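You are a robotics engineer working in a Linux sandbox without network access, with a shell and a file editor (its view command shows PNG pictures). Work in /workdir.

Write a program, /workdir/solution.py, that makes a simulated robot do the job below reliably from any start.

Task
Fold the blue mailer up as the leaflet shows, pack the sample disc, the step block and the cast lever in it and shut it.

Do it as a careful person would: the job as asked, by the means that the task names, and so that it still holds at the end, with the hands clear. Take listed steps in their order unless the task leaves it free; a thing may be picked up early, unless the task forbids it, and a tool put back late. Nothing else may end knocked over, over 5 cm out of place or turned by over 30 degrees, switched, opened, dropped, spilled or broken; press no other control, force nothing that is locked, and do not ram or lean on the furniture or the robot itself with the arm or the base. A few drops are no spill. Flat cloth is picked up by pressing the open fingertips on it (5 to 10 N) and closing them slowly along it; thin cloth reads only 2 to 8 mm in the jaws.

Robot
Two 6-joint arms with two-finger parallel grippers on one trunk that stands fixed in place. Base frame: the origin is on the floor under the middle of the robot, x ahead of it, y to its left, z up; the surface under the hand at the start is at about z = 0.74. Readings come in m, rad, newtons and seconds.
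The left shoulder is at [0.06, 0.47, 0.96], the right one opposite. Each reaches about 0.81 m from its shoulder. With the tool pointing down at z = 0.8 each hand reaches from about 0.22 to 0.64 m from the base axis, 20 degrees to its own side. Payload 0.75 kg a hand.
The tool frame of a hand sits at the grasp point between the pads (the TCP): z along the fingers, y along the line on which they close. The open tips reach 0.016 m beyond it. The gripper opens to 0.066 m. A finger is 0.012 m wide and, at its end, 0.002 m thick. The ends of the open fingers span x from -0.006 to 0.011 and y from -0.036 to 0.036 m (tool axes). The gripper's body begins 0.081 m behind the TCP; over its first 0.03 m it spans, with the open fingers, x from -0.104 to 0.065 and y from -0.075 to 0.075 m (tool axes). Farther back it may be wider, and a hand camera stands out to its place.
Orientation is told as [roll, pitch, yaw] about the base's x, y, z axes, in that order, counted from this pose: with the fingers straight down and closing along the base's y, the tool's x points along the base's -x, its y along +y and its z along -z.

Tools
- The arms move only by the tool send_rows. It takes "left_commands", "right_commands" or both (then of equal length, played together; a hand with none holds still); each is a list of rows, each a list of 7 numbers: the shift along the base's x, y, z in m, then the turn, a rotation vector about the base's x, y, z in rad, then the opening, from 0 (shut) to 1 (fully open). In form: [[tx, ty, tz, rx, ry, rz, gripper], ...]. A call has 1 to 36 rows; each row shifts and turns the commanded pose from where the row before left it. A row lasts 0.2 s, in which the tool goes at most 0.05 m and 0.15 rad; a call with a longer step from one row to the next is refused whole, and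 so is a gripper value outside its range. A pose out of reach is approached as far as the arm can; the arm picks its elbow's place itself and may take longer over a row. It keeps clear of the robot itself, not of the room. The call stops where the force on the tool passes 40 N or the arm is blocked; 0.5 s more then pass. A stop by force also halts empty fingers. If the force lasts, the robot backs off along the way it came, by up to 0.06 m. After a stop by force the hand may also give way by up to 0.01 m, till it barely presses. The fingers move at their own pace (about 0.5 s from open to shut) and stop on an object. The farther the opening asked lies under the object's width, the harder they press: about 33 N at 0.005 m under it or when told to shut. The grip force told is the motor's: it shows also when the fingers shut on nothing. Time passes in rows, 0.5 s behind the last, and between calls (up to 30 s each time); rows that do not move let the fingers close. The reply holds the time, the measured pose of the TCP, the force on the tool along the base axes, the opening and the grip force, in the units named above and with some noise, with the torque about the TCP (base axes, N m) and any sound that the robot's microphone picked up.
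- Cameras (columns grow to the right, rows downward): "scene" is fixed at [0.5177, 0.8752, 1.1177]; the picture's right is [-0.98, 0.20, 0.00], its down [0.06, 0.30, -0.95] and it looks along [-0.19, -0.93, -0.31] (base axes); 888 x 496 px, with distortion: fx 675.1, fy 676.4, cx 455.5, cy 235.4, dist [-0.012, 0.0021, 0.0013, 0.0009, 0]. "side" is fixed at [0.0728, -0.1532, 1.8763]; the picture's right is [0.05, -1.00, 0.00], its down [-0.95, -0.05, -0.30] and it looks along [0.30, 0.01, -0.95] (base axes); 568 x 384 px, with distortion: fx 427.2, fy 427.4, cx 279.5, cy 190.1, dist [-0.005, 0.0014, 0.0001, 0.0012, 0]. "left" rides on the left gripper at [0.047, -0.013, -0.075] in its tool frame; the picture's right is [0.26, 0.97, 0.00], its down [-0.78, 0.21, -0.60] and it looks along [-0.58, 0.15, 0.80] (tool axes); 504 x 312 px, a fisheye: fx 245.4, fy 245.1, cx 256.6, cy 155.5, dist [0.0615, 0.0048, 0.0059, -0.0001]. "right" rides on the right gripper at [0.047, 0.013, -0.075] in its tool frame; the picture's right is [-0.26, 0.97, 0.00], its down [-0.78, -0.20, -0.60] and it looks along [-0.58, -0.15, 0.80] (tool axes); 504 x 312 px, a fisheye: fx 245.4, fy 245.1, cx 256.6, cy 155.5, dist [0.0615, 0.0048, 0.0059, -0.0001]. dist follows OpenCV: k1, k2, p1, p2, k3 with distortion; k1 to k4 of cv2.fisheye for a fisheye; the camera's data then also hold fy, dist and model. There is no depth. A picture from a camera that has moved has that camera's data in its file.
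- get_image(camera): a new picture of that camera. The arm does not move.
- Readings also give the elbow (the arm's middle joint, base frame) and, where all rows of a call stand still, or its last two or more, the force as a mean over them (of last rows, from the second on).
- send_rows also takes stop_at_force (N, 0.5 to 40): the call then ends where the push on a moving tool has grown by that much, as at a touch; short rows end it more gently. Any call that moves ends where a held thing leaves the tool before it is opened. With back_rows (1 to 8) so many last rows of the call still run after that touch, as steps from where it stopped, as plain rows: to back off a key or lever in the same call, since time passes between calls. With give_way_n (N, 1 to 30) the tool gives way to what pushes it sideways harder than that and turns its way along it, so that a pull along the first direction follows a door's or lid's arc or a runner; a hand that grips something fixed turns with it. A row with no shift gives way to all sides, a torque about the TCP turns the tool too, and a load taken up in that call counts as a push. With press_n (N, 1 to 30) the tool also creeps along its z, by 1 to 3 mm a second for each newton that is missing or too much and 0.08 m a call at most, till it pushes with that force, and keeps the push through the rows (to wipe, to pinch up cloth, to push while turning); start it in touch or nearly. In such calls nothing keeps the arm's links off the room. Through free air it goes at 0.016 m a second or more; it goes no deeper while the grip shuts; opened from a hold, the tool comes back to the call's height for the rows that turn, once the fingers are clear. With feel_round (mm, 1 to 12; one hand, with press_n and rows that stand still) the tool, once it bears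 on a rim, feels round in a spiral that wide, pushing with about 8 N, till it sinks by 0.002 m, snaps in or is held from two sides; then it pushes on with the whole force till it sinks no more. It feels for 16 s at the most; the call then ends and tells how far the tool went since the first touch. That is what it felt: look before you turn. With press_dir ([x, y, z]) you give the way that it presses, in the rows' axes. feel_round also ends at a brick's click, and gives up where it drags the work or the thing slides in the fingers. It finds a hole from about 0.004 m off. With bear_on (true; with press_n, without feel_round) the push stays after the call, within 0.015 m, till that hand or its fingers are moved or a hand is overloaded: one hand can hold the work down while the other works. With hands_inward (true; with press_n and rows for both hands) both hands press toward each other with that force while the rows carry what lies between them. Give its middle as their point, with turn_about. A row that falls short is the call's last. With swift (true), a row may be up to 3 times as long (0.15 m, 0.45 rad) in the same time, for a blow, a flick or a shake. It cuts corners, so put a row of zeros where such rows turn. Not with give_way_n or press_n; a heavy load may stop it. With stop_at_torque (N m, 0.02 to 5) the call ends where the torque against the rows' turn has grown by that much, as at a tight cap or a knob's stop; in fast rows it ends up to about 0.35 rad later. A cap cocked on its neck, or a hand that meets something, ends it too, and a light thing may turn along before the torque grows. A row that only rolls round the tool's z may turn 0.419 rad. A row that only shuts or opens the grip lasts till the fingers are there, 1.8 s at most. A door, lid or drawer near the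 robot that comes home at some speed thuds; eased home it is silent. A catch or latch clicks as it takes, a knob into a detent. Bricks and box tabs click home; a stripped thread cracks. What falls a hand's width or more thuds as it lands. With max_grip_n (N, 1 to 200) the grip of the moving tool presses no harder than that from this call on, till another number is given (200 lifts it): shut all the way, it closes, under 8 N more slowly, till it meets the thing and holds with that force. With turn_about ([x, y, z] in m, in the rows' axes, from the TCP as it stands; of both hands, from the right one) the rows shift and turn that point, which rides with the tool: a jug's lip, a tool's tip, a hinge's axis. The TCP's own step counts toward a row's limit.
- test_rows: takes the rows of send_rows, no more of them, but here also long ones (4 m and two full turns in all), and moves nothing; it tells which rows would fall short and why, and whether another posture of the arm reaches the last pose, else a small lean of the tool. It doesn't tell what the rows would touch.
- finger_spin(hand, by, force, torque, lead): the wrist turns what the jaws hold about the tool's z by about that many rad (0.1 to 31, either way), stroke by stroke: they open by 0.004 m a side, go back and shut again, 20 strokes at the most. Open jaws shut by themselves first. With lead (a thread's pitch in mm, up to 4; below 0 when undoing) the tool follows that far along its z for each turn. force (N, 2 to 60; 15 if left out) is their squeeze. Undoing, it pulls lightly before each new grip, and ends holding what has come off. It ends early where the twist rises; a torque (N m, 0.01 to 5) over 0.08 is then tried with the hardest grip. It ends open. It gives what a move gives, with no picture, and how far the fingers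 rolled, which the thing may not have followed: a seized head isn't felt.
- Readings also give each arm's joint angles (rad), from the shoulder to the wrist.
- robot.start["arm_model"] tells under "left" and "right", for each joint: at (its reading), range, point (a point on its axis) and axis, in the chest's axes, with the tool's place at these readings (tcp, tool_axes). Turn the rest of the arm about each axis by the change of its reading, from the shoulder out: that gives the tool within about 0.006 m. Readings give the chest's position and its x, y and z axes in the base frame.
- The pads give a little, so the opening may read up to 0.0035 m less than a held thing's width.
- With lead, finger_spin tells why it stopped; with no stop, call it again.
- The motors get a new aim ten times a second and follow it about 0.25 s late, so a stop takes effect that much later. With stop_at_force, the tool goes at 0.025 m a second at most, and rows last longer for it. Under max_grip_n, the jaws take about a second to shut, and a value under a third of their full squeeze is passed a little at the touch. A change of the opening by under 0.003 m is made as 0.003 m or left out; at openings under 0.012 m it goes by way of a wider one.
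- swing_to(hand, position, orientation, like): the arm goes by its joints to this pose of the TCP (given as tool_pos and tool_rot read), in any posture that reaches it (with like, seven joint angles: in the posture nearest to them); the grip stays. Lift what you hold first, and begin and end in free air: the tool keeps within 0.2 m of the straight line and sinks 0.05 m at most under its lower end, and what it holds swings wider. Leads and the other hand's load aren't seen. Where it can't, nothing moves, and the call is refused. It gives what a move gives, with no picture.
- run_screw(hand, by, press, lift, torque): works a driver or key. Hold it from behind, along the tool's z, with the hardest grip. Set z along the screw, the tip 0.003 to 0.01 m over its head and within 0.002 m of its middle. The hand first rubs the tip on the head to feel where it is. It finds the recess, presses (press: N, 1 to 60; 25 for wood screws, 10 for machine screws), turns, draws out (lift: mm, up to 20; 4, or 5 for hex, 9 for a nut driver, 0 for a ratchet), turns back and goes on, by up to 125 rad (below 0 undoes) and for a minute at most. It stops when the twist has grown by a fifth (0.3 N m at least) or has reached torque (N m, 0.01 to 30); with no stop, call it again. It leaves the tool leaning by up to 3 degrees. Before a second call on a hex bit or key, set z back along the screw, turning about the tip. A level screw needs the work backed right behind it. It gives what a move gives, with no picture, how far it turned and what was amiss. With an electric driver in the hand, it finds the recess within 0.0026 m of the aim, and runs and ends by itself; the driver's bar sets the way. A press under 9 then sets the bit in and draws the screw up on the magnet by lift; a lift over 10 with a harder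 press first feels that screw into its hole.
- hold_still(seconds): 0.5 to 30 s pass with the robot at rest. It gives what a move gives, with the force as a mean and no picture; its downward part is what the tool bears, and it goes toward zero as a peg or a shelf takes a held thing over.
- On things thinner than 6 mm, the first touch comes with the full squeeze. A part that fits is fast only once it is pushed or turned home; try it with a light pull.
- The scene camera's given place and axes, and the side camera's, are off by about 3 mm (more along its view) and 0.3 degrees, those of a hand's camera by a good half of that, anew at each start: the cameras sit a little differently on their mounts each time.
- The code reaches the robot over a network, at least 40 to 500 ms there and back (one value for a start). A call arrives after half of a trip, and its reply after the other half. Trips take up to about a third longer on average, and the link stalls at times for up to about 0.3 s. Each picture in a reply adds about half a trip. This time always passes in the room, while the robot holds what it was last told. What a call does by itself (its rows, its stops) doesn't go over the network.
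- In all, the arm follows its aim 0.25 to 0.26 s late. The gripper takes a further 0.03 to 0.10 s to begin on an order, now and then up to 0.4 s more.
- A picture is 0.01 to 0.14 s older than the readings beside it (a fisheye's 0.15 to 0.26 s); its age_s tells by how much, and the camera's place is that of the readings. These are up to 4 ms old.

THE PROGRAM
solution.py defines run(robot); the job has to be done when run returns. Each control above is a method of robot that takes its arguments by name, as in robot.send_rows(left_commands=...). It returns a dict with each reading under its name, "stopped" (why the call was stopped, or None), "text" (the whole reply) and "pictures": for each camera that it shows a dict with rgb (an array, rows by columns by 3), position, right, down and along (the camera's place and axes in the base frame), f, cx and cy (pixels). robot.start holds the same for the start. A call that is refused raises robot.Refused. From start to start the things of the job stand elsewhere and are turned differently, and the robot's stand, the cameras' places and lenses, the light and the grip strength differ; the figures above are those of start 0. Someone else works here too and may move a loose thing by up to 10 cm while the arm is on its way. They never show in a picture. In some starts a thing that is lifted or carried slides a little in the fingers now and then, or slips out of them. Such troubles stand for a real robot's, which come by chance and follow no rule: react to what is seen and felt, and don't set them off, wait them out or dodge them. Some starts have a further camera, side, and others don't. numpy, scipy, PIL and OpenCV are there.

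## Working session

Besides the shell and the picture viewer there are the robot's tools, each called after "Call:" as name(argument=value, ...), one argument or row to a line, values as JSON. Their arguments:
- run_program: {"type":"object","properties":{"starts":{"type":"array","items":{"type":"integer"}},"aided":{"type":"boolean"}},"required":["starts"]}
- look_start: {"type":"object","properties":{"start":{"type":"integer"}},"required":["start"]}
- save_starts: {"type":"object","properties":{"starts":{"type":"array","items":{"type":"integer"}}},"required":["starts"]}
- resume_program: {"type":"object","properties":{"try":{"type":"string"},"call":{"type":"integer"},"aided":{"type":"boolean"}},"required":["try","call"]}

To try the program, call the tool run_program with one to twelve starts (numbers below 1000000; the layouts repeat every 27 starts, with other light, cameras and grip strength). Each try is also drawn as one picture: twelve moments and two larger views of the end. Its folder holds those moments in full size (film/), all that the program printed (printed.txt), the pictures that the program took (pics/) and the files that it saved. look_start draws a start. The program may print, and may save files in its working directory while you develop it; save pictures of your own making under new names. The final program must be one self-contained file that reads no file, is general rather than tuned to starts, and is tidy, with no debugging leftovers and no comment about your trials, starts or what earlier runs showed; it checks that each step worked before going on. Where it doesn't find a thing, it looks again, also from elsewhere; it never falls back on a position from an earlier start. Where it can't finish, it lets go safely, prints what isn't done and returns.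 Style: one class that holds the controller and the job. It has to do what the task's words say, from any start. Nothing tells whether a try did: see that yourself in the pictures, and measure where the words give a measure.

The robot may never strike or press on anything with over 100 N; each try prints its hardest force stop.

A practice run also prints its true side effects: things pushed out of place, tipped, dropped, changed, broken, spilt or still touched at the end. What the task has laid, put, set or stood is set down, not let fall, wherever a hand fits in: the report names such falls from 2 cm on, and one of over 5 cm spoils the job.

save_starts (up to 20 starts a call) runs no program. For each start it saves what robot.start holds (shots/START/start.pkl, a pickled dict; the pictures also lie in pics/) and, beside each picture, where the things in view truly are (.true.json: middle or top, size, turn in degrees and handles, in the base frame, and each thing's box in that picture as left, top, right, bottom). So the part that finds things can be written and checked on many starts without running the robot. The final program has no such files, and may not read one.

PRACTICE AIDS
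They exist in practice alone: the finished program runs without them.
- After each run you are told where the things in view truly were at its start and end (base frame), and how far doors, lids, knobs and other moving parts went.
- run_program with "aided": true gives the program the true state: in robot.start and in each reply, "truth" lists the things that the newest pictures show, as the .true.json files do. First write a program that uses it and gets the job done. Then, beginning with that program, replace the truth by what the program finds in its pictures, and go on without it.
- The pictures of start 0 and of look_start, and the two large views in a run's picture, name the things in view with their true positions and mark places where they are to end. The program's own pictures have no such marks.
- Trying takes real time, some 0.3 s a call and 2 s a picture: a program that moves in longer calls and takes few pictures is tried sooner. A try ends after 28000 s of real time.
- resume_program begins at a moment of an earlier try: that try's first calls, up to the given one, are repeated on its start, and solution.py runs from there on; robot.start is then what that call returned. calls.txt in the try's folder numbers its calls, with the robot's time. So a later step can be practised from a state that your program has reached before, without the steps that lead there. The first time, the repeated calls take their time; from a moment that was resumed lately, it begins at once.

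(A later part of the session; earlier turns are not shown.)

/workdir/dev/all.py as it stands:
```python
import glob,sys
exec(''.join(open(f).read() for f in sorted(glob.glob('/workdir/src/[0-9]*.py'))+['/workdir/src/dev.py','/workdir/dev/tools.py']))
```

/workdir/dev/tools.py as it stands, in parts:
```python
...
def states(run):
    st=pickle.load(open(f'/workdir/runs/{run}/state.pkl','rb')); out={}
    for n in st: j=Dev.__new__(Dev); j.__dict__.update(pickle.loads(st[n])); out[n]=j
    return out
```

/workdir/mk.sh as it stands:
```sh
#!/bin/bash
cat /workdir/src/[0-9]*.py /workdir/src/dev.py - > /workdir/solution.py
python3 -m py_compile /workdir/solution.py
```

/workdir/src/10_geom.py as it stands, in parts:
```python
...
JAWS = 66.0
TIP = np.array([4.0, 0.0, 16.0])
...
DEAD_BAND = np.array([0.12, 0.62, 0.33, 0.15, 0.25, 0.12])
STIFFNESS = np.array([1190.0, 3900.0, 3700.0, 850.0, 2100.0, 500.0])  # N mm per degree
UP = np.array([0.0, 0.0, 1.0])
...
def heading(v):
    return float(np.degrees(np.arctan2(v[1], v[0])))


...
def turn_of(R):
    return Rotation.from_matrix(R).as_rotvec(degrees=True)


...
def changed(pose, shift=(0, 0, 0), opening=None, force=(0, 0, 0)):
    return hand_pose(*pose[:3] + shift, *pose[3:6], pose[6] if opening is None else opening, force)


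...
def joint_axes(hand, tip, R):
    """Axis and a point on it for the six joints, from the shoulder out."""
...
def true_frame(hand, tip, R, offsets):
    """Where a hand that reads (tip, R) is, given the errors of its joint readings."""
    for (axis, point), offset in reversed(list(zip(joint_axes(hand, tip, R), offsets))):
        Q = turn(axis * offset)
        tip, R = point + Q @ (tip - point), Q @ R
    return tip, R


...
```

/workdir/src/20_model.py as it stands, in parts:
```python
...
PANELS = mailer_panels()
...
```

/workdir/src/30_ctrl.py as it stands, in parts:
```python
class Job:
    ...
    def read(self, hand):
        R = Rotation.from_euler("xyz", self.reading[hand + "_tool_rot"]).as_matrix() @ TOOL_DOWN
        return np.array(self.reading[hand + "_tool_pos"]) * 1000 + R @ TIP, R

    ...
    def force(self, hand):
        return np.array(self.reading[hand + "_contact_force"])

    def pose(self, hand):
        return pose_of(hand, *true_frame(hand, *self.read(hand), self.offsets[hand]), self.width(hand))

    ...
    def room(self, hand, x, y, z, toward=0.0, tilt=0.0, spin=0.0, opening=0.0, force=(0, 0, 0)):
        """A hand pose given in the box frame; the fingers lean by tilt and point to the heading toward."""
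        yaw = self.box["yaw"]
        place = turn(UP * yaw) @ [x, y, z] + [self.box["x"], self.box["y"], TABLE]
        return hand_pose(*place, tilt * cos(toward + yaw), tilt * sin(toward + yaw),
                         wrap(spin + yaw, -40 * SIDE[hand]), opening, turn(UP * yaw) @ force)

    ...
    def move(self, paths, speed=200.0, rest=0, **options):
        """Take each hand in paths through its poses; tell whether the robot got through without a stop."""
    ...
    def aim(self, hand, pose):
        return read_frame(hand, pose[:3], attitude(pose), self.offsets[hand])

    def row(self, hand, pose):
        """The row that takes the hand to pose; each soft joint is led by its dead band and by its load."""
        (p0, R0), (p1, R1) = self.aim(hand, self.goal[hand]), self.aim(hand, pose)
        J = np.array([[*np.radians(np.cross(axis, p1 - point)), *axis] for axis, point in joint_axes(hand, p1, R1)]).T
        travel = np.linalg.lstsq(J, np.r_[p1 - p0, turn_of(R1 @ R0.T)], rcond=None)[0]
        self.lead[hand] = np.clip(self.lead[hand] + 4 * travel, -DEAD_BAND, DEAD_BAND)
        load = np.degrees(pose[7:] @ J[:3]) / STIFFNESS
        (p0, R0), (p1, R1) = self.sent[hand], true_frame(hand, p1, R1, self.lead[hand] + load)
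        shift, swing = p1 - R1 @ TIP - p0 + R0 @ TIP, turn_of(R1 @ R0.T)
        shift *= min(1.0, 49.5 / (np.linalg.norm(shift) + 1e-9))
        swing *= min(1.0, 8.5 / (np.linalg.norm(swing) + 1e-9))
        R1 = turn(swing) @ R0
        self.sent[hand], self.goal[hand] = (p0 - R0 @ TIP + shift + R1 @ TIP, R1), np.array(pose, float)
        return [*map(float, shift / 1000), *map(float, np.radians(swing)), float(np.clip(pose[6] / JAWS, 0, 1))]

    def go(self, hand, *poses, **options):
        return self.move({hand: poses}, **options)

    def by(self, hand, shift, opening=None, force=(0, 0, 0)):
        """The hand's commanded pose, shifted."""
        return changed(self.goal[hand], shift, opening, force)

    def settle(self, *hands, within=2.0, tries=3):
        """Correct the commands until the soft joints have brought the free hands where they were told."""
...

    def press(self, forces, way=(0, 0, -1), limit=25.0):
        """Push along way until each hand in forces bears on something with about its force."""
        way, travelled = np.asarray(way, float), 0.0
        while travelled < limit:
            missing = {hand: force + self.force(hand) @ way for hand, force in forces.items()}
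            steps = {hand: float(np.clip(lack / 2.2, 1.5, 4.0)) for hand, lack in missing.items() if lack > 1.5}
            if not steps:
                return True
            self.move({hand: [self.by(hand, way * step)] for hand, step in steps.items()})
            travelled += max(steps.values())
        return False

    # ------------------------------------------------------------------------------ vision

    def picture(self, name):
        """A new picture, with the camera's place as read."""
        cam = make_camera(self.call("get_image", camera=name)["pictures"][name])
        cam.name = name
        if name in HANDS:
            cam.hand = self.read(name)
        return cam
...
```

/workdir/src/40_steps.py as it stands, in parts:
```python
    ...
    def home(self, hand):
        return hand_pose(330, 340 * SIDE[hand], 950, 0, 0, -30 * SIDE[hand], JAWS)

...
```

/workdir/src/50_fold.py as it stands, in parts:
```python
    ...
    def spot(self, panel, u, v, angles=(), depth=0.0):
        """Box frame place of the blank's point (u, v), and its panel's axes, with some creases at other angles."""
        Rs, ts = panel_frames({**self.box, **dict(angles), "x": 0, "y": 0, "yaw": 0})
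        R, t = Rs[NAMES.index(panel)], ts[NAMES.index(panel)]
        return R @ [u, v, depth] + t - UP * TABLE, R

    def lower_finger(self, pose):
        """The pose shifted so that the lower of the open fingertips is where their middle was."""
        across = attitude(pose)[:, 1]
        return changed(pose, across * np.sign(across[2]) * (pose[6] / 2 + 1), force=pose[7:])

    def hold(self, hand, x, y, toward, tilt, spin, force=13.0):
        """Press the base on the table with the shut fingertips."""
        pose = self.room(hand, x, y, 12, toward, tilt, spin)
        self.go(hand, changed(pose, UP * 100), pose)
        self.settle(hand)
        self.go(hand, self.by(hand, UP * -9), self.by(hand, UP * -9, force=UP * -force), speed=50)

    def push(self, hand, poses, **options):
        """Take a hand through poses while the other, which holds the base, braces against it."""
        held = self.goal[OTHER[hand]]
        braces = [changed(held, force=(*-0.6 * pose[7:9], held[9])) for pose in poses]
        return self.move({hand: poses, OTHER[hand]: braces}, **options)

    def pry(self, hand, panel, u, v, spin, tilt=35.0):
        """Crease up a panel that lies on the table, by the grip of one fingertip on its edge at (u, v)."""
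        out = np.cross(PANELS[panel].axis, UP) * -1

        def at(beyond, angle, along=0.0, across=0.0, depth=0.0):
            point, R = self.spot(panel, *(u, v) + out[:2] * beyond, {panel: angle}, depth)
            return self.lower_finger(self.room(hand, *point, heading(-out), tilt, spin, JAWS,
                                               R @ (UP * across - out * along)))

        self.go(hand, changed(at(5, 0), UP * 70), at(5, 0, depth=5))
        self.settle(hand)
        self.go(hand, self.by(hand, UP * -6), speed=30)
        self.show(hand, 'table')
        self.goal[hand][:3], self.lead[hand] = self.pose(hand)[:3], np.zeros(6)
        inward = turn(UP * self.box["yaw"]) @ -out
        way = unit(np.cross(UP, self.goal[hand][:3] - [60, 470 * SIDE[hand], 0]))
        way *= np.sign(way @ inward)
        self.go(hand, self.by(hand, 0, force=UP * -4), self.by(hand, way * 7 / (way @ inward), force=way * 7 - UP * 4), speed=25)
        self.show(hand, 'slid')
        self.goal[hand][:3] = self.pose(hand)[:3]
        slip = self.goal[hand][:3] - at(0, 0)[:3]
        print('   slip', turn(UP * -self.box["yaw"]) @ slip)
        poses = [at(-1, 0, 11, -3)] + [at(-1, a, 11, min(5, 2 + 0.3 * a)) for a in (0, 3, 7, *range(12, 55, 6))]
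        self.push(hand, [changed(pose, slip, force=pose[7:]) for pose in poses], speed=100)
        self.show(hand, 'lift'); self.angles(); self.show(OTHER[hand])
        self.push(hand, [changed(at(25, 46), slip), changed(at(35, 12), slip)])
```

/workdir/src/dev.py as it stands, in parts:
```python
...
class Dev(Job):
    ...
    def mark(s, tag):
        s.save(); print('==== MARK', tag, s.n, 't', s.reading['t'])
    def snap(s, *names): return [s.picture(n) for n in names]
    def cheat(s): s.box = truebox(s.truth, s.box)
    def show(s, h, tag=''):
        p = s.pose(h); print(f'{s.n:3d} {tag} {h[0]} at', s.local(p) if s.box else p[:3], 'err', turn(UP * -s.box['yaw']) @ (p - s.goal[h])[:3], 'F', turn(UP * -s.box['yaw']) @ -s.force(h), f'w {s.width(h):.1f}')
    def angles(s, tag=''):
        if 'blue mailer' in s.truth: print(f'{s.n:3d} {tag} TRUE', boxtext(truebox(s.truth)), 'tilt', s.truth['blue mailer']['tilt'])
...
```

Call:
resume_program(
  try="029_start20",
  call=131,
  aided=true,
)

```text
start 20: the program ran to its end; ended at 218 s after 14 calls; force stops 0; side effects: labbox is still touched; picture: runs/030_start20/film.png
truly, at the start (base frame, m): blue mailer middle [0.325, 0.051, 0.741], turned -93.0 degrees; sample disc middle [0.596, 0.25, 0.748], turned -76.0 degrees; blue mailer inside top [0.329, 0.051, 0.743], turned -93.0 degrees; step block middle [0.46, 0.274, 0.748], turned 102.0 degrees; cast lever middle [0.391, -0.224, 0.748], turned -147.0 degrees; blue mailer left inner wall middle [0.335, 0.259, 0.741], turned to 0.0 degrees (shut 90.0, open 0.0); blue mailer left wall top middle [0.333, 0.221, 0.741], turned to 0.0 degrees (shut 90.0, open 0.0); blue mailer left back ear middle [0.425, 0.168, 0.741], turned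 to 0.0 degrees (shut 90.0, open 0.0); blue mailer left outer wall middle [0.331, 0.184, 0.741], turned to 0.0 degrees (shut 90.0, open 0.0); blue mailer left lid wing middle [0.521, 0.154, 0.741], turned to 0.0 degrees (shut 90.0, open 0.0); blue mailer right outer wall middle [0.318, -0.082, 0.741], turned to 0.0 degrees (shut 90.0, open 0.0); blue mailer right front ear middle [0.224, -0.067, 0.741], turned to -0.0 degrees (shut 90.0, open 0.0); blue mailer right wall top middle [0.316, -0.12, 0.741], turned to 0.0 degrees (shut 90.0, open 0.0); blue mailer right inner wall middle [0.314, -0.157, 0.741], turned to 0.0 degrees (shut 90.0, open 0.0); blue mailer left front ear middle [0.236, 0.178, 0.741], turned to -0.0 degrees (shut 90.0, open 0.0); blue mailer right back ear middle [0.413, -0.076, 0.741], turned to 0.0 degrees (shut 90.0, open 0.0)
truly, at the end (base frame, m): blue mailer middle [0.38, 0.047, 0.741], turned -5.0 degrees; sample disc middle [0.563, 0.426, 0.748], turned -76.0 degrees; blue mailer inside top [0.38, 0.051, 0.743], turned -5.0 degrees; step block middle [0.626, 0.34, 0.748], turned 100.0 degrees; cast lever middle [0.367, -0.402, 0.748], turned -148.0 degrees; blue mailer front wall middle [0.373, -0.026, 0.774], turned to 70.4 degrees (shut 90.0, open 0.0); blue mailer tuck flap middle [0.406, 0.327, 0.742], turned to -0.0 degrees (shut 90.0, open 0.0); blue mailer back wall middle [0.389, 0.143, 0.741], turned to -0.0 degrees (shut 90.0, open 0.0); blue mailer lid middle [0.398, 0.237, 0.741], turned to -0.0 degrees (shut 90.0, open 0.0); blue mailer right front ear middle [0.495, -0.037, 0.773], turned to -0.8 degrees (shut 90.0, open 0.0); blue mailer right outer wall middle [0.512, 0.034, 0.742], turned to 0.1 degrees (shut 90.0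, open 0.0); blue mailer left front ear middle [0.251, -0.014, 0.773], turned to -0.8 degrees (shut 90.0, open 0.0); blue mailer left outer wall middle [0.247, 0.059, 0.742], turned to 0.0 degrees (shut 90.0, open 0.0); blue mailer left lid wing middle [0.285, 0.247, 0.742], turned to 0.1 degrees (shut 90.0, open 0.0); blue mailer right back ear middle [0.511, 0.13, 0.742], turned to 0.0 degrees (shut 90.0, open 0.0); blue mailer right wall top middle [0.55, 0.031, 0.742], turned to -0.3 degrees (shut 90.0, open 0.0)
truly, parts that move: blue mailer left inner wall turns from 90 (shut) to 0 (open) degrees: 0 at the start, 0 to 0 on the way, -0 at the end; blue mailer left wall top turns from 90 (shut) to 0 (open) degrees: 0 at the start, 0 to 0 on the way, -0 at the end; blue mailer left back ear turns from 90 (shut) to 0 (open) degrees: 0 at the start, 0 to 0.2 on the way, 0.2 at the end; blue mailer left outer wall turns from 90 (shut) to 0 (open) degrees: 0 at the start, 0 to 0.7 on the way, 0 at the end; blue mailer left lid wing turns from 90 (shut) to 0 (open) degrees: 0 at the start, 0 to 0.2 on the way, 0.1 at the end; blue mailer right outer wall turns from 90 (shut) to 0 (open) degrees: 0 at the start, 0 to 0.1 on the way, 0.1 at the end; blue mailer right front ear turns from 90 (shut) to 0 (open) degrees: -0 at the start, -3.2 to -0 on the way, -0.8 at the end; blue mailer right wall top turns from 90 (shut) to 0 (open) degrees: 0 at the start, -0.3 to 0 on the way, -0.3 at the end
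resumed; hands differ by [0.1 0.  0. ] [-0.2 -0.2  0. ]
138 hold r at [-10.7   0.    6.9] err [1.3 0.  3.9] F [  1.2   0.2 -20.9] w 0.0
==== MARK held 138 t 205.8
141 table l at [289.5  -1.7  22.2] err [-0.6 -1.7  2.3] F [-0.7 -1.3 -2. ] w 65.6
142 slid l at [268.9   9.5  22.3] err [-13.7   9.2   0.1] F [-0.7  3.9  1.3] w 65.6
   slip [-16.3   9.5   1.4]
143 lift l at [221.   21.4  71.6] err [-21.5  11.9  -0.5] F [0.5 0.  1.4] w 65.6
143  TRUE (380,47,85.0) front=70 tilt 0
143  r at [-9.2 -0.9  6.9] err [1.7 0.  3.9] F [  6.7   0.4 -16.1] w 0.0
145 rest TRUE (380,47,85.0) front=70 tilt 0
==== MARK pried 145 t 217.3
```

```bash
cd /workdir; python3 - <<'EOF'
s=open('src/30_ctrl.py').read()
a=s.index('    def press'); b=s.index('    # ------------------------------------------------------------------------------ vision')
s=s[:a]+'''    def land(self, *hands, limit=24.0, step=3.0):
        """Lower the hands until they bear on something, and take that place for their goal."""
        free = list(hands)
        for _ in range(int(limit / step)):
            before = {hand: self.pose(hand)[2] for hand in free}
            self.move({hand: [self.by(hand, UP * -step)] for hand in free})
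            free = [hand for hand in free if before[hand] - self.pose(hand)[2] > 0.35 * step or self.force(hand)[2] < 4]
            if not free:
                break
        for hand in hands:
            self.goal[hand][2] = self.pose(hand)[2]
        return not free

'''+s[b:]
open('src/30_ctrl.py','w').write(s)
s=open('src/50_fold.py').read()
s=s.replace('''        self.go(hand, self.by(hand, UP * -6), speed=30)
''','''        self.land(hand)
''')
s=s.replace('''        self.go(hand, self.by(hand, UP * -9), self.by(hand, UP * -9, force=UP * -force), speed=50)
''','''        self.land(hand)
        self.go(hand, self.by(hand, 0, force=UP * -force))
''')
open('src/50_fold.py','w').write(s)
EOF
cat > t1.py <<'EOF'
def run(robot):
    j=Dev(robot,('030_start20',138)); j.cheat()
    h='left'
    j.pry(h,'tuck',313,0,-90); j.snap('scene'); j.angles('rest'); j.cheat(); j.mark('pried')
    if j.box['tuck']<8: return
    def at(panel,u,ang,tilt,f=0,v=0):
        p,R=j.spot(panel,u,v,ang,-2.5); p[2]=max(p[2],5); return j.room(h,*p,180,tilt,-90,0,R@UP*f)
    j.go(h,j.room(h,345,0,12,180,45,-90,0),j.room(h,335,0,5,180,45,-90,0)); j.settle(h); j.show(h)
    j.go(h,j.room(h,290,0,5,180,45,-90,0),speed=60); j.show(h); j.angles()
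    j.push(h,[j.room(h,x,0,z,180,45,-90,0,(-2,0,0)) for x,z in ((250,10),(200,12),(160,14))],speed=80); j.show(h); j.snap('scene'); j.angles()
    j.push(h,[at('back',124,{'back':a},45,4) for a in (25,40,55,70)],speed=80); j.show(h); j.snap('scene'); j.angles(); j.show('right')
    j.push(h,[at('back',122,{'back':a},45,6) for a in (85,100)],speed=80); j.show(h); j.snap('scene'); j.angles(); j.show('right'); j.mark('100')
    j.push(h,[at('back',120,{'back':a},t,f) for a,t,f in ((115,45,8),(130,40,11))],speed=80); j.show(h); j.snap('scene'); j.angles(); j.show('right')
    j.push(h,[at('back',120,{'back':a},t,f) for a,t,f in ((143,35,13),)],speed=80); j.show(h); j.snap('scene'); j.angles(); j.show('right')
    j.push(h,[at('back',120,{'back':a},45,0) for a in (125,110,95,80,60)],speed=80); j.show(h); j.snap('scene'); j.angles(); j.show('right'); j.mark('back')
EOF
./mk.sh < t1.py
```

```text
(no output)
```

Call:
resume_program(
  try="030_start20",
  call=138,
  aided=true,
)

```text
start 20: the program ran to its end; ended at 220 s after 9 calls; force stops 0; side effects: labbox is still touched; picture: runs/031_start20/film.png
truly, at the start (base frame, m): blue mailer middle [0.325, 0.051, 0.741], turned -93.0 degrees; sample disc middle [0.596, 0.25, 0.748], turned -76.0 degrees; blue mailer inside top [0.329, 0.051, 0.743], turned -93.0 degrees; step block middle [0.46, 0.274, 0.748], turned 102.0 degrees; cast lever middle [0.391, -0.224, 0.748], turned -147.0 degrees; blue mailer left inner wall middle [0.335, 0.259, 0.741], turned to 0.0 degrees (shut 90.0, open 0.0); blue mailer left wall top middle [0.333, 0.221, 0.741], turned to 0.0 degrees (shut 90.0, open 0.0); blue mailer left back ear middle [0.425, 0.168, 0.741], turned to 0.0 degrees (shut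 90.0, open 0.0); blue mailer left outer wall middle [0.331, 0.184, 0.741], turned to 0.0 degrees (shut 90.0, open 0.0); blue mailer left lid wing middle [0.521, 0.154, 0.741], turned to 0.0 degrees (shut 90.0, open 0.0); blue mailer right outer wall middle [0.318, -0.082, 0.741], turned to 0.0 degrees (shut 90.0, open 0.0); blue mailer right front ear middle [0.224, -0.067, 0.741], turned to -0.0 degrees (shut 90.0, open 0.0); blue mailer right wall top middle [0.316, -0.12, 0.741], turned to 0.0 degrees (shut 90.0, open 0.0); blue mailer right inner wall middle [0.314, -0.157, 0.741], turned to 0.0 degrees (shut 90.0, open 0.0); blue mailer left front ear middle [0.236, 0.178, 0.741], turned to -0.0 degrees (shut 90.0, open 0.0); blue mailer right back ear middle [0.413, -0.076, 0.741], turned to 0.0 degrees (shut 90.0, open 0.0)
truly, at the end (base frame, m): blue mailer middle [0.38, 0.048, 0.741], turned -5.0 degrees; sample disc middle [0.563, 0.426, 0.748], turned -76.0 degrees; blue mailer inside top [0.38, 0.052, 0.743], turned -5.0 degrees; step block middle [0.626, 0.34, 0.748], turned 100.0 degrees; cast lever middle [0.367, -0.402, 0.748], turned -148.0 degrees; blue mailer front wall middle [0.373, -0.025, 0.774], turned to 70.3 degrees (shut 90.0, open 0.0); blue mailer tuck flap middle [0.407, 0.328, 0.742], turned to -0.0 degrees (shut 90.0, open 0.0); blue mailer back wall middle [0.389, 0.144, 0.741], turned to -0.0 degrees (shut 90.0, open 0.0); blue mailer lid middle [0.398, 0.237, 0.742], turned to 0.0 degrees (shut 90.0, open 0.0); blue mailer right front ear middle [0.495, -0.037, 0.773], turned to -0.8 degrees (shut 90.0, open 0.0); blue mailer right outer wall middle [0.512, 0.035, 0.742], turned to 0.0 degrees (shut 90.0, open 0.0); blue mailer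 left front ear middle [0.251, -0.013, 0.773], turned to -0.8 degrees (shut 90.0, open 0.0); blue mailer left outer wall middle [0.248, 0.06, 0.742], turned to 0.0 degrees (shut 90.0, open 0.0); blue mailer left lid wing middle [0.286, 0.249, 0.742], turned to 0.1 degrees (shut 90.0, open 0.0); blue mailer right back ear middle [0.511, 0.13, 0.742], turned to 0.0 degrees (shut 90.0, open 0.0); blue mailer right wall top middle [0.55, 0.032, 0.742], turned to -0.3 degrees (shut 90.0, open 0.0)
truly, parts that move: blue mailer left inner wall turns from 90 (shut) to 0 (open) degrees: 0 at the start, 0 to 0 on the way, -0 at the end; blue mailer left wall top turns from 90 (shut) to 0 (open) degrees: 0 at the start, 0 to 0 on the way, -0 at the end; blue mailer left back ear turns from 90 (shut) to 0 (open) degrees: 0 at the start, 0 to 0.2 on the way, 0.2 at the end; blue mailer left outer wall turns from 90 (shut) to 0 (open) degrees: 0 at the start, 0 to 0.1 on the way, 0 at the end; blue mailer left lid wing turns from 90 (shut) to 0 (open) degrees: 0 at the start, 0 to 0.2 on the way, 0.1 at the end; blue mailer right outer wall turns from 90 (shut) to 0 (open) degrees: 0 at the start, 0 to 0 on the way, 0 at the end; blue mailer right front ear turns from 90 (shut) to 0 (open) degrees: -0 at the start, -0.8 to -0 on the way, -0.8 at the end; blue mailer right wall top turns from 90 (shut) to 0 (open) degrees: 0 at the start, -0.3 to 0 on the way, -0.3 at the end
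resumed; hands differ by [ 0.2  0.1 -0.1] [ 0.   0.1 -0.2]
143 table l at [288.5   1.3  21.4] err [-1.6  1.3  0. ] F [-1.6 -6.1 -9.4] w 65.0
144 slid l at [267.1  11.   22.4] err [-14.4   7.7   1. ] F [0.  1.8 0.9] w 65.6
   slip [-18.   11.    1.5]
145 lift l at [218.9  22.6  72. ] err [-21.8  11.6  -0.3] F [ 0.2 -0.5  2.5] w 65.6
145  TRUE (380,48,85.0) front=70 tilt 0
145  r at [-8.2 -1.1  7. ] err [ 2.7 -0.2  4. ] F [  5.8   0.3 -16.3] w 0.0
147 rest TRUE (380,48,85.0) front=70 tilt 0
==== MARK pried 147 t 219.2
```

```bash
cd /workdir; python3 - <<'EOF'
s=open('src/30_ctrl.py').read()
a=s.index('    def row(self'); b=s.index('        shift *= min(')
s=s[:a]+'''    def command(self, hand, pose):
        """What to command next for pose: each soft joint is led by its dead band and by its load."""
        (p0, R0), (p1, R1) = self.aim(hand, self.goal[hand]), self.aim(hand, pose)
        J = np.array([[*np.radians(np.cross(axis, p1 - point)), *axis] for axis, point in joint_axes(hand, p1, R1)]).T
        travel = np.linalg.lstsq(J, np.r_[p1 - p0, turn_of(R1 @ R0.T)], rcond=None)[0]
        self.lead[hand] = np.clip(self.lead[hand] + 4 * travel, -DEAD_BAND, DEAD_BAND)
        return true_frame(hand, p1, R1, self.lead[hand] + np.degrees(pose[7:] @ J[:3]) / STIFFNESS)

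    def rebase(self, hand, force):
        """Go on from where the hand has got to, taking it to push there with this force."""
        self.goal[hand] = changed(self.pose(hand), 0, self.goal[hand][6], force)
        self.sent[hand] = self.command(hand, self.goal[hand])

    def row(self, hand, pose):
        (p0, R0), (p1, R1) = self.sent[hand], self.command(hand, pose)
        shift, swing = p1 - R1 @ TIP - p0 + R0 @ TIP, turn_of(R1 @ R0.T)
'''+s[b:]
s=s.replace('''            self.goal[hand][2] = self.pose(hand)[2]
''','''            self.rebase(hand, UP * -np.clip(self.force(hand)[2], 4, 12))
''')
open('src/30_ctrl.py','w').write(s)
s=open('src/50_fold.py').read()
s=s.replace('''        self.goal[hand][:3], self.lead[hand] = self.pose(hand)[:3], np.zeros(6)
''','')
s=s.replace('''self.by(hand, 0, force=UP * -4), self.by(hand, way * 7 / (way @ inward), force=way * 7 - UP * 4)''','''self.by(hand, 0, force=UP * -8), self.by(hand, way * 7 / (way @ inward), force=way * 8 - UP * 8)''')
s=s.replace('''        self.goal[hand][:3] = self.pose(hand)[:3]
''','''        self.rebase(hand, way * 8 - UP * 8)
''')
s=s.replace('''poses = [at(-1, 0, 11, -3)]''','''poses = [at(-1, 0, 11, -6)]''')
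open('src/50_fold.py','w').write(s)
EOF
./mk.sh < t1.py
```

```text
(no output)
```

Call:
resume_program(
  try="030_start20",
  call=138,
  aided=true,
)

```text
start 20: the program ran to its end; ended at 238 s after 26 calls; force stops 1, the hardest at 40 N; side effects: none; picture: runs/032_start20/film.png
truly, at the start (base frame, m): blue mailer middle [0.325, 0.051, 0.741], turned -93.0 degrees; sample disc middle [0.596, 0.25, 0.748], turned -76.0 degrees; blue mailer inside top [0.329, 0.051, 0.743], turned -93.0 degrees; step block middle [0.46, 0.274, 0.748], turned 102.0 degrees; cast lever middle [0.391, -0.224, 0.748], turned -147.0 degrees; blue mailer left inner wall middle [0.335, 0.259, 0.741], turned to 0.0 degrees (shut 90.0, open 0.0); blue mailer left wall top middle [0.333, 0.221, 0.741], turned to 0.0 degrees (shut 90.0, open 0.0); blue mailer left back ear middle [0.425, 0.168, 0.741], turned to 0.0 degrees (shut 90.0, open 0.0); blue mailer left outer wall middle [0.331, 0.184, 0.741], turned to 0.0 degrees (shut 90.0, open 0.0); blue mailer left lid wing middle [0.521, 0.154, 0.741], turned to 0.0 degrees (shut 90.0, open 0.0); blue mailer right outer wall middle [0.318, -0.082, 0.741], turned to 0.0 degrees (shut 90.0, open 0.0); blue mailer right front ear middle [0.224, -0.067, 0.741], turned to -0.0 degrees (shut 90.0, open 0.0); blue mailer right wall top middle [0.316, -0.12, 0.741], turned to 0.0 degrees (shut 90.0, open 0.0); blue mailer right inner wall middle [0.314, -0.157, 0.741], turned to 0.0 degrees (shut 90.0, open 0.0); blue mailer left front ear middle [0.236, 0.178, 0.741], turned to -0.0 degrees (shut 90.0, open 0.0); blue mailer right back ear middle [0.413, -0.076, 0.741], turned to 0.0 degrees (shut 90.0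, open 0.0)
truly, at the end (base frame, m): blue mailer middle [0.379, -0.089, 0.742], turned -2.0 degrees; sample disc middle [0.563, 0.426, 0.748], turned -76.0 degrees; step block middle [0.626, 0.34, 0.748], turned 100.0 degrees; cast lever middle [0.367, -0.402, 0.748], turned -148.0 degrees; blue mailer back wall middle [0.382, 0.007, 0.741], turned to -0.0 degrees (shut 90.0, open 0.0); blue mailer tuck flap middle [0.386, 0.147, 0.845], turned to 25.0 degrees (shut 90.0, open 0.0); blue mailer lid middle [0.384, 0.088, 0.779], turned to 39.1 degrees (shut 90.0, open 0.0); blue mailer right lid wing middle [0.497, 0.085, 0.78], turned to 0.1 degrees (shut 90.0, open 0.0); blue mailer left back ear middle [0.26, 0.009, 0.742], turned to 0.3 degrees (shut 90.0, open 0.0); blue mailer left lid wing middle [0.272, 0.091, 0.78], turned to 0.3 degrees (shut 90.0, open 0.0); blue mailer right back ear middle [0.505, 0.002, 0.742], turned to 0.2 degrees (shut 90.0, open 0.0); blue mailer left outer wall middle [0.246, -0.086, 0.742], turned to 0.0 degrees (shut 90.0, open 0.0); blue mailer right outer wall middle [0.512, -0.093, 0.742], turned to 0.0 degrees (shut 90.0, open 0.0); blue mailer front wall middle [0.377, -0.163, 0.774], turned to 69.8 degrees (shut 90.0, open 0.0); blue mailer left wall top middle [0.209, -0.084, 0.742], turned to 0.0 degrees (shut 90.0, open 0.0); blue mailer right wall top middle [0.55, -0.094, 0.742], turned to 0.2 degrees (shut 90.0, open 0.0)
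truly, parts that move: blue mailer left inner wall turns from 90 (shut) to 0 (open) degrees: 0 at the start, 0 to 0 on the way, 0 at the end; blue mailer left wall top turns from 90 (shut) to 0 (open) degrees: 0 at the start, 0 to 0 on the way, 0 at the end; blue mailer left back ear turns from 90 (shut) to 0 (open) degrees: 0 at the start, 0 to 0.3 on the way, 0.3 at the end; blue mailer left outer wall turns from 90 (shut) to 0 (open) degrees: 0 at the start, 0 to 0.4 on the way, 0 at the end; blue mailer left lid wing turns from 90 (shut) to 0 (open) degrees: 0 at the start, 0 to 0.3 on the way, 0.3 at the end; blue mailer right outer wall turns from 90 (shut) to 0 (open) degrees: 0 at the start, 0 to 0.2 on the way, 0 at the end; blue mailer right front ear turns from 90 (shut) to 0 (open) degrees: -0 at the start, -0.8 to -0 on the way, -0.8 at the end; blue mailer right wall top turns from 90 (shut) to 0 (open) degrees: 0 at the start, -0.3 to 0.3 on the way, 0.2 at the end
resumed; hands differ by [ 0.2  0.1 -0.1] [ 0.   0.1 -0.2]
144 table l at [289.4  -2.1  20.3] err [0. 0. 0.] F [ -2.   -5.3 -11.4] w 64.8
145 slid l at [288.7  -2.2  20.5] err [ 6.3 -2.1  0.2] F [-12.4   2.9  -6.4] w 66.0
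   slip [ 3.6 -2.2 -0.4]
   # 146 ['stopped in row 14 (right hand): the force on the tool passed its limit at 40 N (the readings are from after the stop); the commanded pose is now the measured one']
146 lift l at [265.2  -8.6  70.6] err [0. 0. 0.] F [ 0.2 -0.1 -1.8] w 65.6
146  TRUE (381,44,84.0) front=70 tuck=24 tilt 0
146  r at [-10.6  -1.6   7. ] err [0. 0. 0.] F [ 0.3  0.2 -4. ] w 0.0
148 rest TRUE (381,45,84.0) front=70 tuck=24 tilt 0
==== MARK pried 148 t 219.8
151  l at [334.8  -1.    4.4] err [-0.2 -1.  -0.6] F [0.1 3.3 3. ] w 0.0
152  l at [294.8  -1.4   6.2] err [ 4.8 -1.4  1.2] F [-2.   2.2  2.3] w 0.0
152  TRUE (381,36,84.0) front=70 tuck=26 tilt 0
153  l at [175.   -7.   13.8] err [15.  -7.  -0.2] F [-9.6 -3.1 -3.7] w 0.0
154  TRUE (378,-22,84.0) front=72 back=7 lid=11 tuck=38 tilt 0
155  l at [87.5 -5.1 59.9] err [ 2.2 -5.1  0.7] F [-4.4 -0.5  1.1] w 0.0
156  TRUE (376,-73,86.0) front=113 back=6 lid=41 tuck=25 tilt 0
156  r at [-9.  -3.4 11.2] err [ 0.7 -2.8  4.1] F [ 1.4  0.2 -2.4] w 0.0
157  l at [50.3  2.4 61.6] err [-3.2  2.4  0.2] F [-5.4 -2.5 -3.3] w 0.0
158  TRUE (377,-92,89.0) front=71 back=2 lid=55 tuck=27 tilt 0
158  r at [-6.3  1.2 11.5] err [3.4 1.9 4.5] F [ 4.5 -0.9 -0.2] w 0.0
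==== MARK 100 158 t 232.3
159  l at [16.9 14.5 41.6] err [-8.9 14.5 -6.3] F [-3.2 -1.4 -3.6] w 0.0
160  TRUE (378,-89,89.0) front=70 lid=73 tuck=44 tilt 0
160  r at [-5.5  0.2 12.1] err [4.1 0.8 5.1] F [ 2.5  1.1 -0.8] w 0.0
161  l at [12.1 15.  27.3] err [ -4.2  15.  -11.3] F [-4.  -1.2 -5.2] w 0.0
162  TRUE (377,-87,89.0) front=70 lid=85 tuck=41 tilt 0
162  r at [-5.3  0.4 12.1] err [4.4 1.  5.1] F [ 4.8 -1.3  0.5] w 0.0
163  l at [94.9 -2.  48.5] err [ 2.  -2.  -2.3] F [ 0.5  0.3 -0.8] w 0.0
164  TRUE (379,-89,88.0) front=70 lid=39 tuck=25 tilt 0
164  r at [-7.2 -0.1 11.7] err [2.4 0.6 4.7] F [ 2.2 -1.1 -1. ] w 0.0
==== MARK back 164 t 238.0
```

```bash
cd /workdir; sed -i 's/spin, force=13.0/spin, force=11.0/' src/50_fold.py; cat > t1.py <<'EOF'
def run(robot):
    j=Dev(robot,('029_start20',131)); j.cheat()
    j.go('right',j.by('right',[0,-20,100])); j.go('left',j.by('left',UP*10),j.by('left',UP*120),j.home('left'))
    j.hold('right',-12,0,0,25,180); j.show('right','hold'); j.cheat(); j.mark('held')
    h='left'
    j.pry(h,'tuck',313,0,-90); j.snap('scene'); j.angles('rest'); j.cheat(); j.mark('pried')
    if j.box['tuck']<8: return
    def at(panel,u,ang,tilt,f=0,v=0):
        p,R=j.spot(panel,u,v,ang,-2.5); p[2]=max(p[2],5); return j.room(h,*p,180,tilt,-90,0,R@UP*f)
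    def step(poses,speed=80):
        ok=j.push(h,poses,speed=speed); j.show(h); j.show('right'); j.snap('scene'); j.angles(); return ok
    j.go(h,j.room(h,345,0,12,180,48,-90,0),j.room(h,325,0,6,180,48,-90,0)); j.settle(h); j.show(h)
    if not step([j.room(h,x,0,z,180,48,-90,0,(-1,0,0)) for x,z in ((297,7),(285,45),(262,85))]): return
    if not step([j.room(h,x,0,z,180,48,-90,0,(-2,0,0)) for x,z in ((215,110),(160,85))]): return
    if not step([at('back',124,{'back':a},48,4) for a in (50,60,70)]): return
    if not step([at('back',122,{'back':a},45,6) for a in (85,100)]): return
    j.mark('100')
    if not step([at('back',120,{'back':a},t,f) for a,t,f in ((115,45,8),(130,40,11))]): return
    if not step([at('back',120,{'back':a},t,f) for a,t,f in ((143,35,13),)]): return
    step([at('back',120,{'back':a},45,0) for a in (125,110,95,80,60)]); j.mark('back')
EOF
./mk.sh < t1.py
```

```text
(no output)
```

Call:
resume_program(
  try="029_start20",
  call=131,
  aided=true,
)

```text
start 20: the program ran to its end; ended at 223 s after 20 calls; force stops 1, the hardest at 40 N; side effects: labbox is still touched; picture: runs/033_start20/film.png
truly, at the start (base frame, m): blue mailer middle [0.325, 0.051, 0.741], turned -93.0 degrees; sample disc middle [0.596, 0.25, 0.748], turned -76.0 degrees; blue mailer inside top [0.329, 0.051, 0.743], turned -93.0 degrees; step block middle [0.46, 0.274, 0.748], turned 102.0 degrees; cast lever middle [0.391, -0.224, 0.748], turned -147.0 degrees; blue mailer left inner wall middle [0.335, 0.259, 0.741], turned to 0.0 degrees (shut 90.0, open 0.0); blue mailer left wall top middle [0.333, 0.221, 0.741], turned to 0.0 degrees (shut 90.0, open 0.0); blue mailer left back ear middle [0.425, 0.168, 0.741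], turned to 0.0 degrees (shut 90.0, open 0.0); blue mailer left outer wall middle [0.331, 0.184, 0.741], turned to 0.0 degrees (shut 90.0, open 0.0); blue mailer left lid wing middle [0.521, 0.154, 0.741], turned to 0.0 degrees (shut 90.0, open 0.0); blue mailer right outer wall middle [0.318, -0.082, 0.741], turned to 0.0 degrees (shut 90.0, open 0.0); blue mailer right front ear middle [0.224, -0.067, 0.741], turned to -0.0 degrees (shut 90.0, open 0.0); blue mailer right wall top middle [0.316, -0.12, 0.741], turned to 0.0 degrees (shut 90.0, open 0.0); blue mailer right inner wall middle [0.314, -0.157, 0.741], turned to 0.0 degrees (shut 90.0, open 0.0); blue mailer left front ear middle [0.236, 0.178, 0.741], turned to -0.0 degrees (shut 90.0, open 0.0); blue mailer right back ear middle [0.413, -0.076, 0.741], turned to 0.0 degrees (shut 90.0, open 0.0)
truly, at the end (base frame, m): blue mailer middle [0.382, 0.034, 0.742], turned -7.0 degrees; sample disc middle [0.563, 0.426, 0.748], turned -76.0 degrees; blue mailer inside top [0.382, 0.038, 0.743], turned -7.0 degrees; step block middle [0.626, 0.34, 0.748], turned 100.0 degrees; cast lever middle [0.367, -0.402, 0.748], turned -148.0 degrees; blue mailer front wall middle [0.373, -0.039, 0.774], turned to 69.4 degrees (shut 90.0, open 0.0); blue mailer tuck flap middle [0.414, 0.313, 0.742], turned to 0.7 degrees (shut 90.0, open 0.0); blue mailer back wall middle [0.393, 0.129, 0.741], turned to -0.0 degrees (shut 90.0, open 0.0); blue mailer right outer wall middle [0.514, 0.019, 0.742], turned to 0.1 degrees (shut 90.0, open 0.0); blue mailer left outer wall middle [0.25, 0.049, 0.742], turned to 0.2 degrees (shut 90.0, open 0.0); blue mailer right front ear middle [0.495, -0.053, 0.772], turned to -0.8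 degrees (shut 90.0, open 0.0); blue mailer left front ear middle [0.252, -0.025, 0.772], turned to -0.8 degrees (shut 90.0, open 0.0); blue mailer right back ear middle [0.514, 0.114, 0.742], turned to 0.1 degrees (shut 90.0, open 0.0); blue mailer lid middle [0.403, 0.223, 0.742], turned to 0.2 degrees (shut 90.0, open 0.0); blue mailer left back ear middle [0.271, 0.142, 0.742], turned to 0.3 degrees (shut 90.0, open 0.0); blue mailer right wall top middle [0.551, 0.014, 0.742], turned to -0.2 degrees (shut 90.0, open 0.0)
truly, parts that move: blue mailer left inner wall turns from 90 (shut) to 0 (open) degrees: 0 at the start, 0 to 0 on the way, -0 at the end; blue mailer left wall top turns from 90 (shut) to 0 (open) degrees: 0 at the start, 0 to 0 on the way, -0 at the end; blue mailer left back ear turns from 90 (shut) to 0 (open) degrees: 0 at the start, 0 to 0.3 on the way, 0.3 at the end; blue mailer left outer wall turns from 90 (shut) to 0 (open) degrees: 0 at the start, 0 to 0.2 on the way, 0.2 at the end; blue mailer left lid wing turns from 90 (shut) to 0 (open) degrees: 0 at the start, 0 to 0.2 on the way, 0.1 at the end; blue mailer right outer wall turns from 90 (shut) to 0 (open) degrees: 0 at the start, 0 to 0.1 on the way, 0.1 at the end; blue mailer right front ear turns from 90 (shut) to 0 (open) degrees: -0 at the start, -0.8 to -0 on the way, -0.8 at the end; blue mailer right wall top turns from 90 (shut) to 0 (open) degrees: 0 at the start, -0.3 to 0 on the way, -0.2 at the end
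resumed; hands differ by [0.1 0.  0. ] [-0.2 -0.2  0. ]
142 hold r at [-9.3 -1.7  6.7] err [ 0.5 -0.4 -0.3] F [  1.4  -0.9 -14.2] w 0.0
==== MARK held 142 t 209.2
147 table l at [288.5   1.3  19.9] err [0. 0. 0.] F [ -3.   -5.6 -11. ] w 64.8
148 slid l at [287.5   0.7  20.7] err [ 6.  -2.6  0.8] F [-12.    1.6  -3. ] w 66.0
   slip [ 2.3  0.7 -0.2]
   # 149 ['stopped in row 14 (right hand): the force on the tool passed its limit at 40 N (the readings are from after the stop); the commanded pose is now the measured one']
149 lift l at [266.5  -6.7  71.2] err [0. 0. 0.] F [-0.2  0.8 -0.5] w 65.6
149  TRUE (382,34,83.0) front=69 tilt 0
149  r at [-12.2  -2.    7.5] err [0. 0. 0.] F [-0.   0.4 -1.1] w 0.0
151 rest TRUE (382,34,83.0) front=69 tilt 0
==== MARK pried 151 t 222.8
```

```bash
cd /workdir; tail -12 runs/033_start20/calls.txt | cut -c1-600; python3 - <<'EOF'
exec(open('/workdir/dev/all.py').read())
S=states('033_start20')
for n in range(140,151):
    j=S[n]; print(n, 'R', j.pose('right')[:6], j.force('right'), j.reading['right_ft_torque'], '| L', j.pose('left')[:6], j.force('left'), j.reading['t'])
h='right'; j=S[148]; p,R=j.read(h)
J = np.array([[*np.radians(np.cross(axis, p - point)), *axis] for axis, point in joint_axes(h, p, R)]).T
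C=J[:3]@np.diag(np.degrees(1/STIFFNESS))@J[:3].T; w,v=np.linalg.eigh(C); print(1/w); print(np.round(v.T,2).tolist())
h='left'; j=S[148]; p,R=j.read(h)
J = np.array([[*np.radians(np.cross(axis, p - point)), *axis] for axis, point in joint_axes(h, p, R)]).T
C=J[:3]@np.diag(np.degrees(1/STIFFNESS))@J[:3].T; w,v=np.linalg.eigh(C); print(1/w); print(np.round(v.T,2).tolist())
EOF
```

```text
140 207.0 s send_rows
141 207.9 s send_rows
142 209.2 s send_rows
143 212.4 s send_rows
144 213.3 s send_rows
145 214.2 s send_rows
146 215.2 s send_rows
147 216.3 s send_rows
148 217.6 s send_rows
149 221.4 s send_rows
150 222.8 s send_rows
151 223.0 s get_image
140 R [379.4  34.7 747.1   2.1  24.9 -94.8] [-2.8 -3.5  3. ] [-0.01, -0.02, 0.02] | L [331.5 337.6 958.2  -0.6  -1.  -30.5] [ 1.4 -1.2  0.3] 207.0
141 R [381.5  37.1 747.    2.3  25.6 -94.5] [-1.5 -2.5  4.8] [-0.07, 0.07, 0.03] | L [331.7 337.7 958.2  -0.6  -1.  -30.5] [ 1.6 -1.4 -0.2] 207.9
142 R [381.9  37.6 746.7   2.6  25.7 -94.7] [-1.  -1.3 14.2] [0.08, 0.01, 0.0] | L [331.6 337.8 958.2  -0.6  -1.  -30.5] [ 0.9 -1.1  0.5] 209.2
143 R [381.9  37.6 746.8   2.5  25.6 -94.7] [-2.1 -0.7 11.3] [0.12, -0.02, -0.03] | L [409.5 336.1 773.4  -2.8 -35.9  -4.9] [-1.5 -0.1  0.8] 212.4
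144 R [381.9  37.6 746.8   2.5  25.6 -94.7] [-1.4 -0.1 10.8] [0.14, -0.06, -0.07] | L [406.6 337.7 767.1  -3.  -35.   -4.9] [ 0.6 -0.3  0.6] 213.3
145 R [381.9  37.6 746.8   2.5  25.6 -94.8] [-0.4 -0.5 11.7] [0.13, -0.05, -0.09] | L [405.6 337.3 763.5  -3.2 -35.1  -5. ] [-0.3  0.4  1.3] 214.2
146 R [381.9  37.6 746.7   2.5  25.6 -94.8] [-0.1 -0.3 11.4] [0.13, -0.02, -0.04] | L [404.8 337.5 760.9  -3.4 -35.2  -4.9] [-1.3  0.4  2.4] 215.2
147 R [382.   37.5 746.7   2.5  25.6 -94.8] [-0.3 -1.3 11.2] [0.1, -0.04, -0.03] | L [405.8 337.5 759.9  -3.4 -35.3  -4.4] [-5.3  3.5 11. ] 216.3
148 R [382.3  37.3 746.7   2.4  25.5 -94.9] [-2.3 -3.1 15.9] [0.09, -0.01, -0.01] | L [406.4 336.4 760.7  -2.6 -35.5  -4.2] [ 2.6 11.8  3. ] 217.6
149 R [383.   37.7 747.5   2.6  25.9 -94.8] [0.4 0.  1.1] [-0.06, 0.02, 0.03] | L [411.9 314.9 811.2  -1.8 -35.2  -5.1] [0.8 0.1 0.5] 221.4
150 R [383.   37.8 747.5   2.6  25.9 -94.8] [0.  0.9 0.8] [-0.03, 0.06, 0.01] | L [407.7 370.  777.2  -3.3 -34.9  -4.6] [-1.9  1.   0.1] 222.8
[3.4 0.3 0.2]
[[0.43, 0.71, -0.56], [0.26, 0.49, 0.83], [-0.86, 0.51, -0.02]]
[2.9 0.6 0.4]
[[0.51, -0.28, -0.81], [-0.58, 0.59, -0.57], [0.63, 0.76, 0.14]]
```

View /workdir/runs/033_start20/film.png

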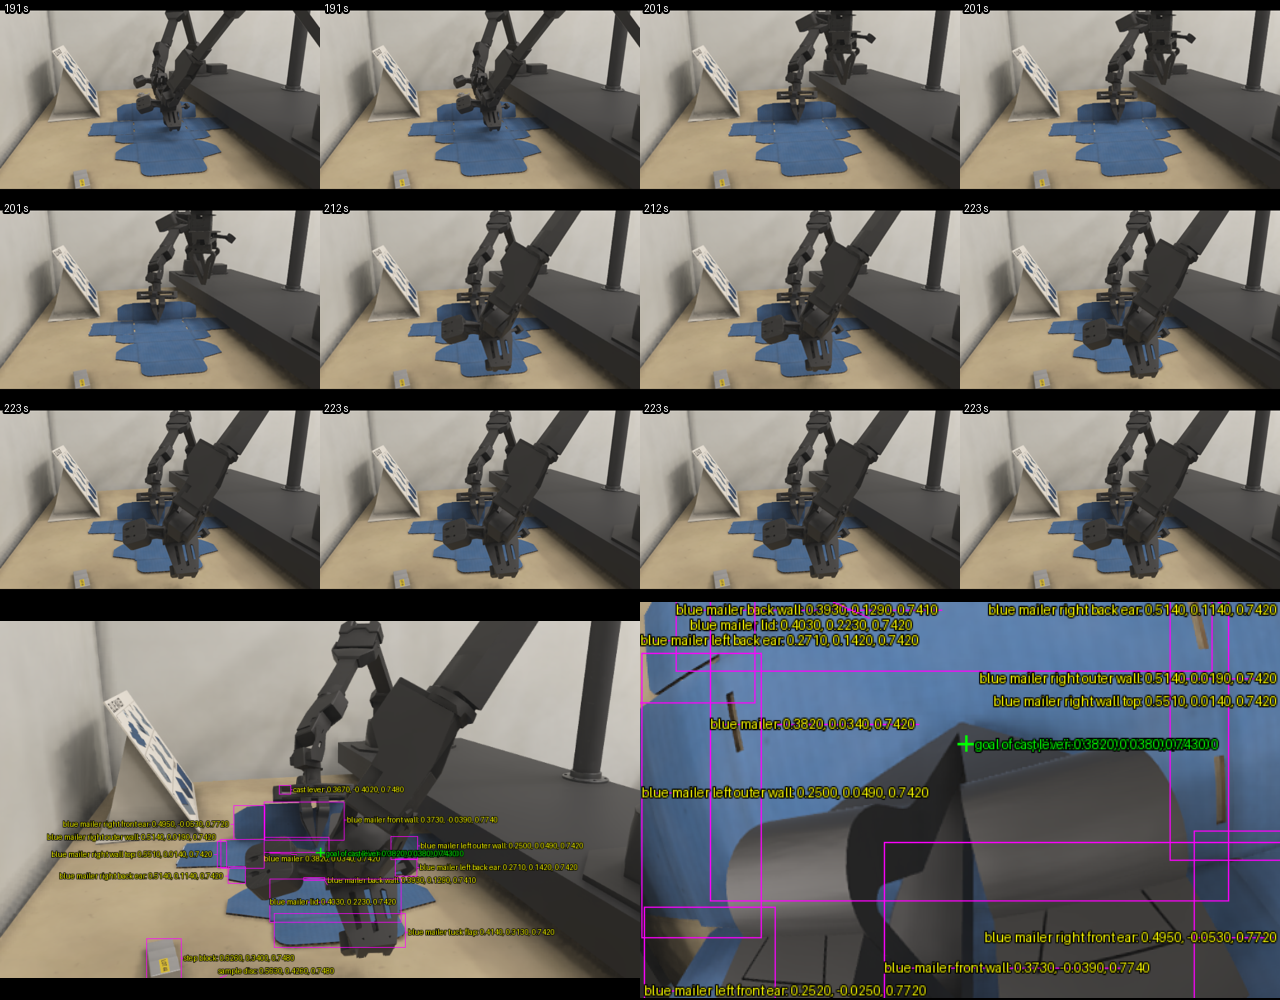

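```bash
cd /workdir; ./mk.sh <<'EOF'
def run(robot):
    j=Dev(robot,('033_start20',148)); hand='left'; panel='tuck'; u,v,spin,tilt=313,0,-90,35
    self=j; out = np.cross(PANELS[panel].axis, UP) * -1
    def at(beyond, angle, along=0.0, across=0.0, depth=0.0):
        point, R = self.spot(panel, *(u, v) + out[:2] * beyond, {panel: angle}, depth)
        return self.lower_finger(self.room(hand, *point, heading(-out), tilt, spin, JAWS, R @ (UP * across - out * along)))
    j.rebase(hand, j.goal[hand][7:]); slip = self.goal[hand][:3] - at(0, 0)[:3]
    poses = [at(-1, 0, 11, -6)] + [at(-1, a, 11, min(5, 2 + 0.3 * a)) for a in (0, 3, 7, *range(12, 55, 6))]
    for p in poses:
        s0=j.sent['right'][0].copy()
        ok=j.push(hand,[changed(p,slip,force=p[7:])],speed=100); j.show('left'); j.show('right',str(j.sent['right'][0]-s0)); j.angles()
        if not ok: break
EOF
```

```text
(no output)
```

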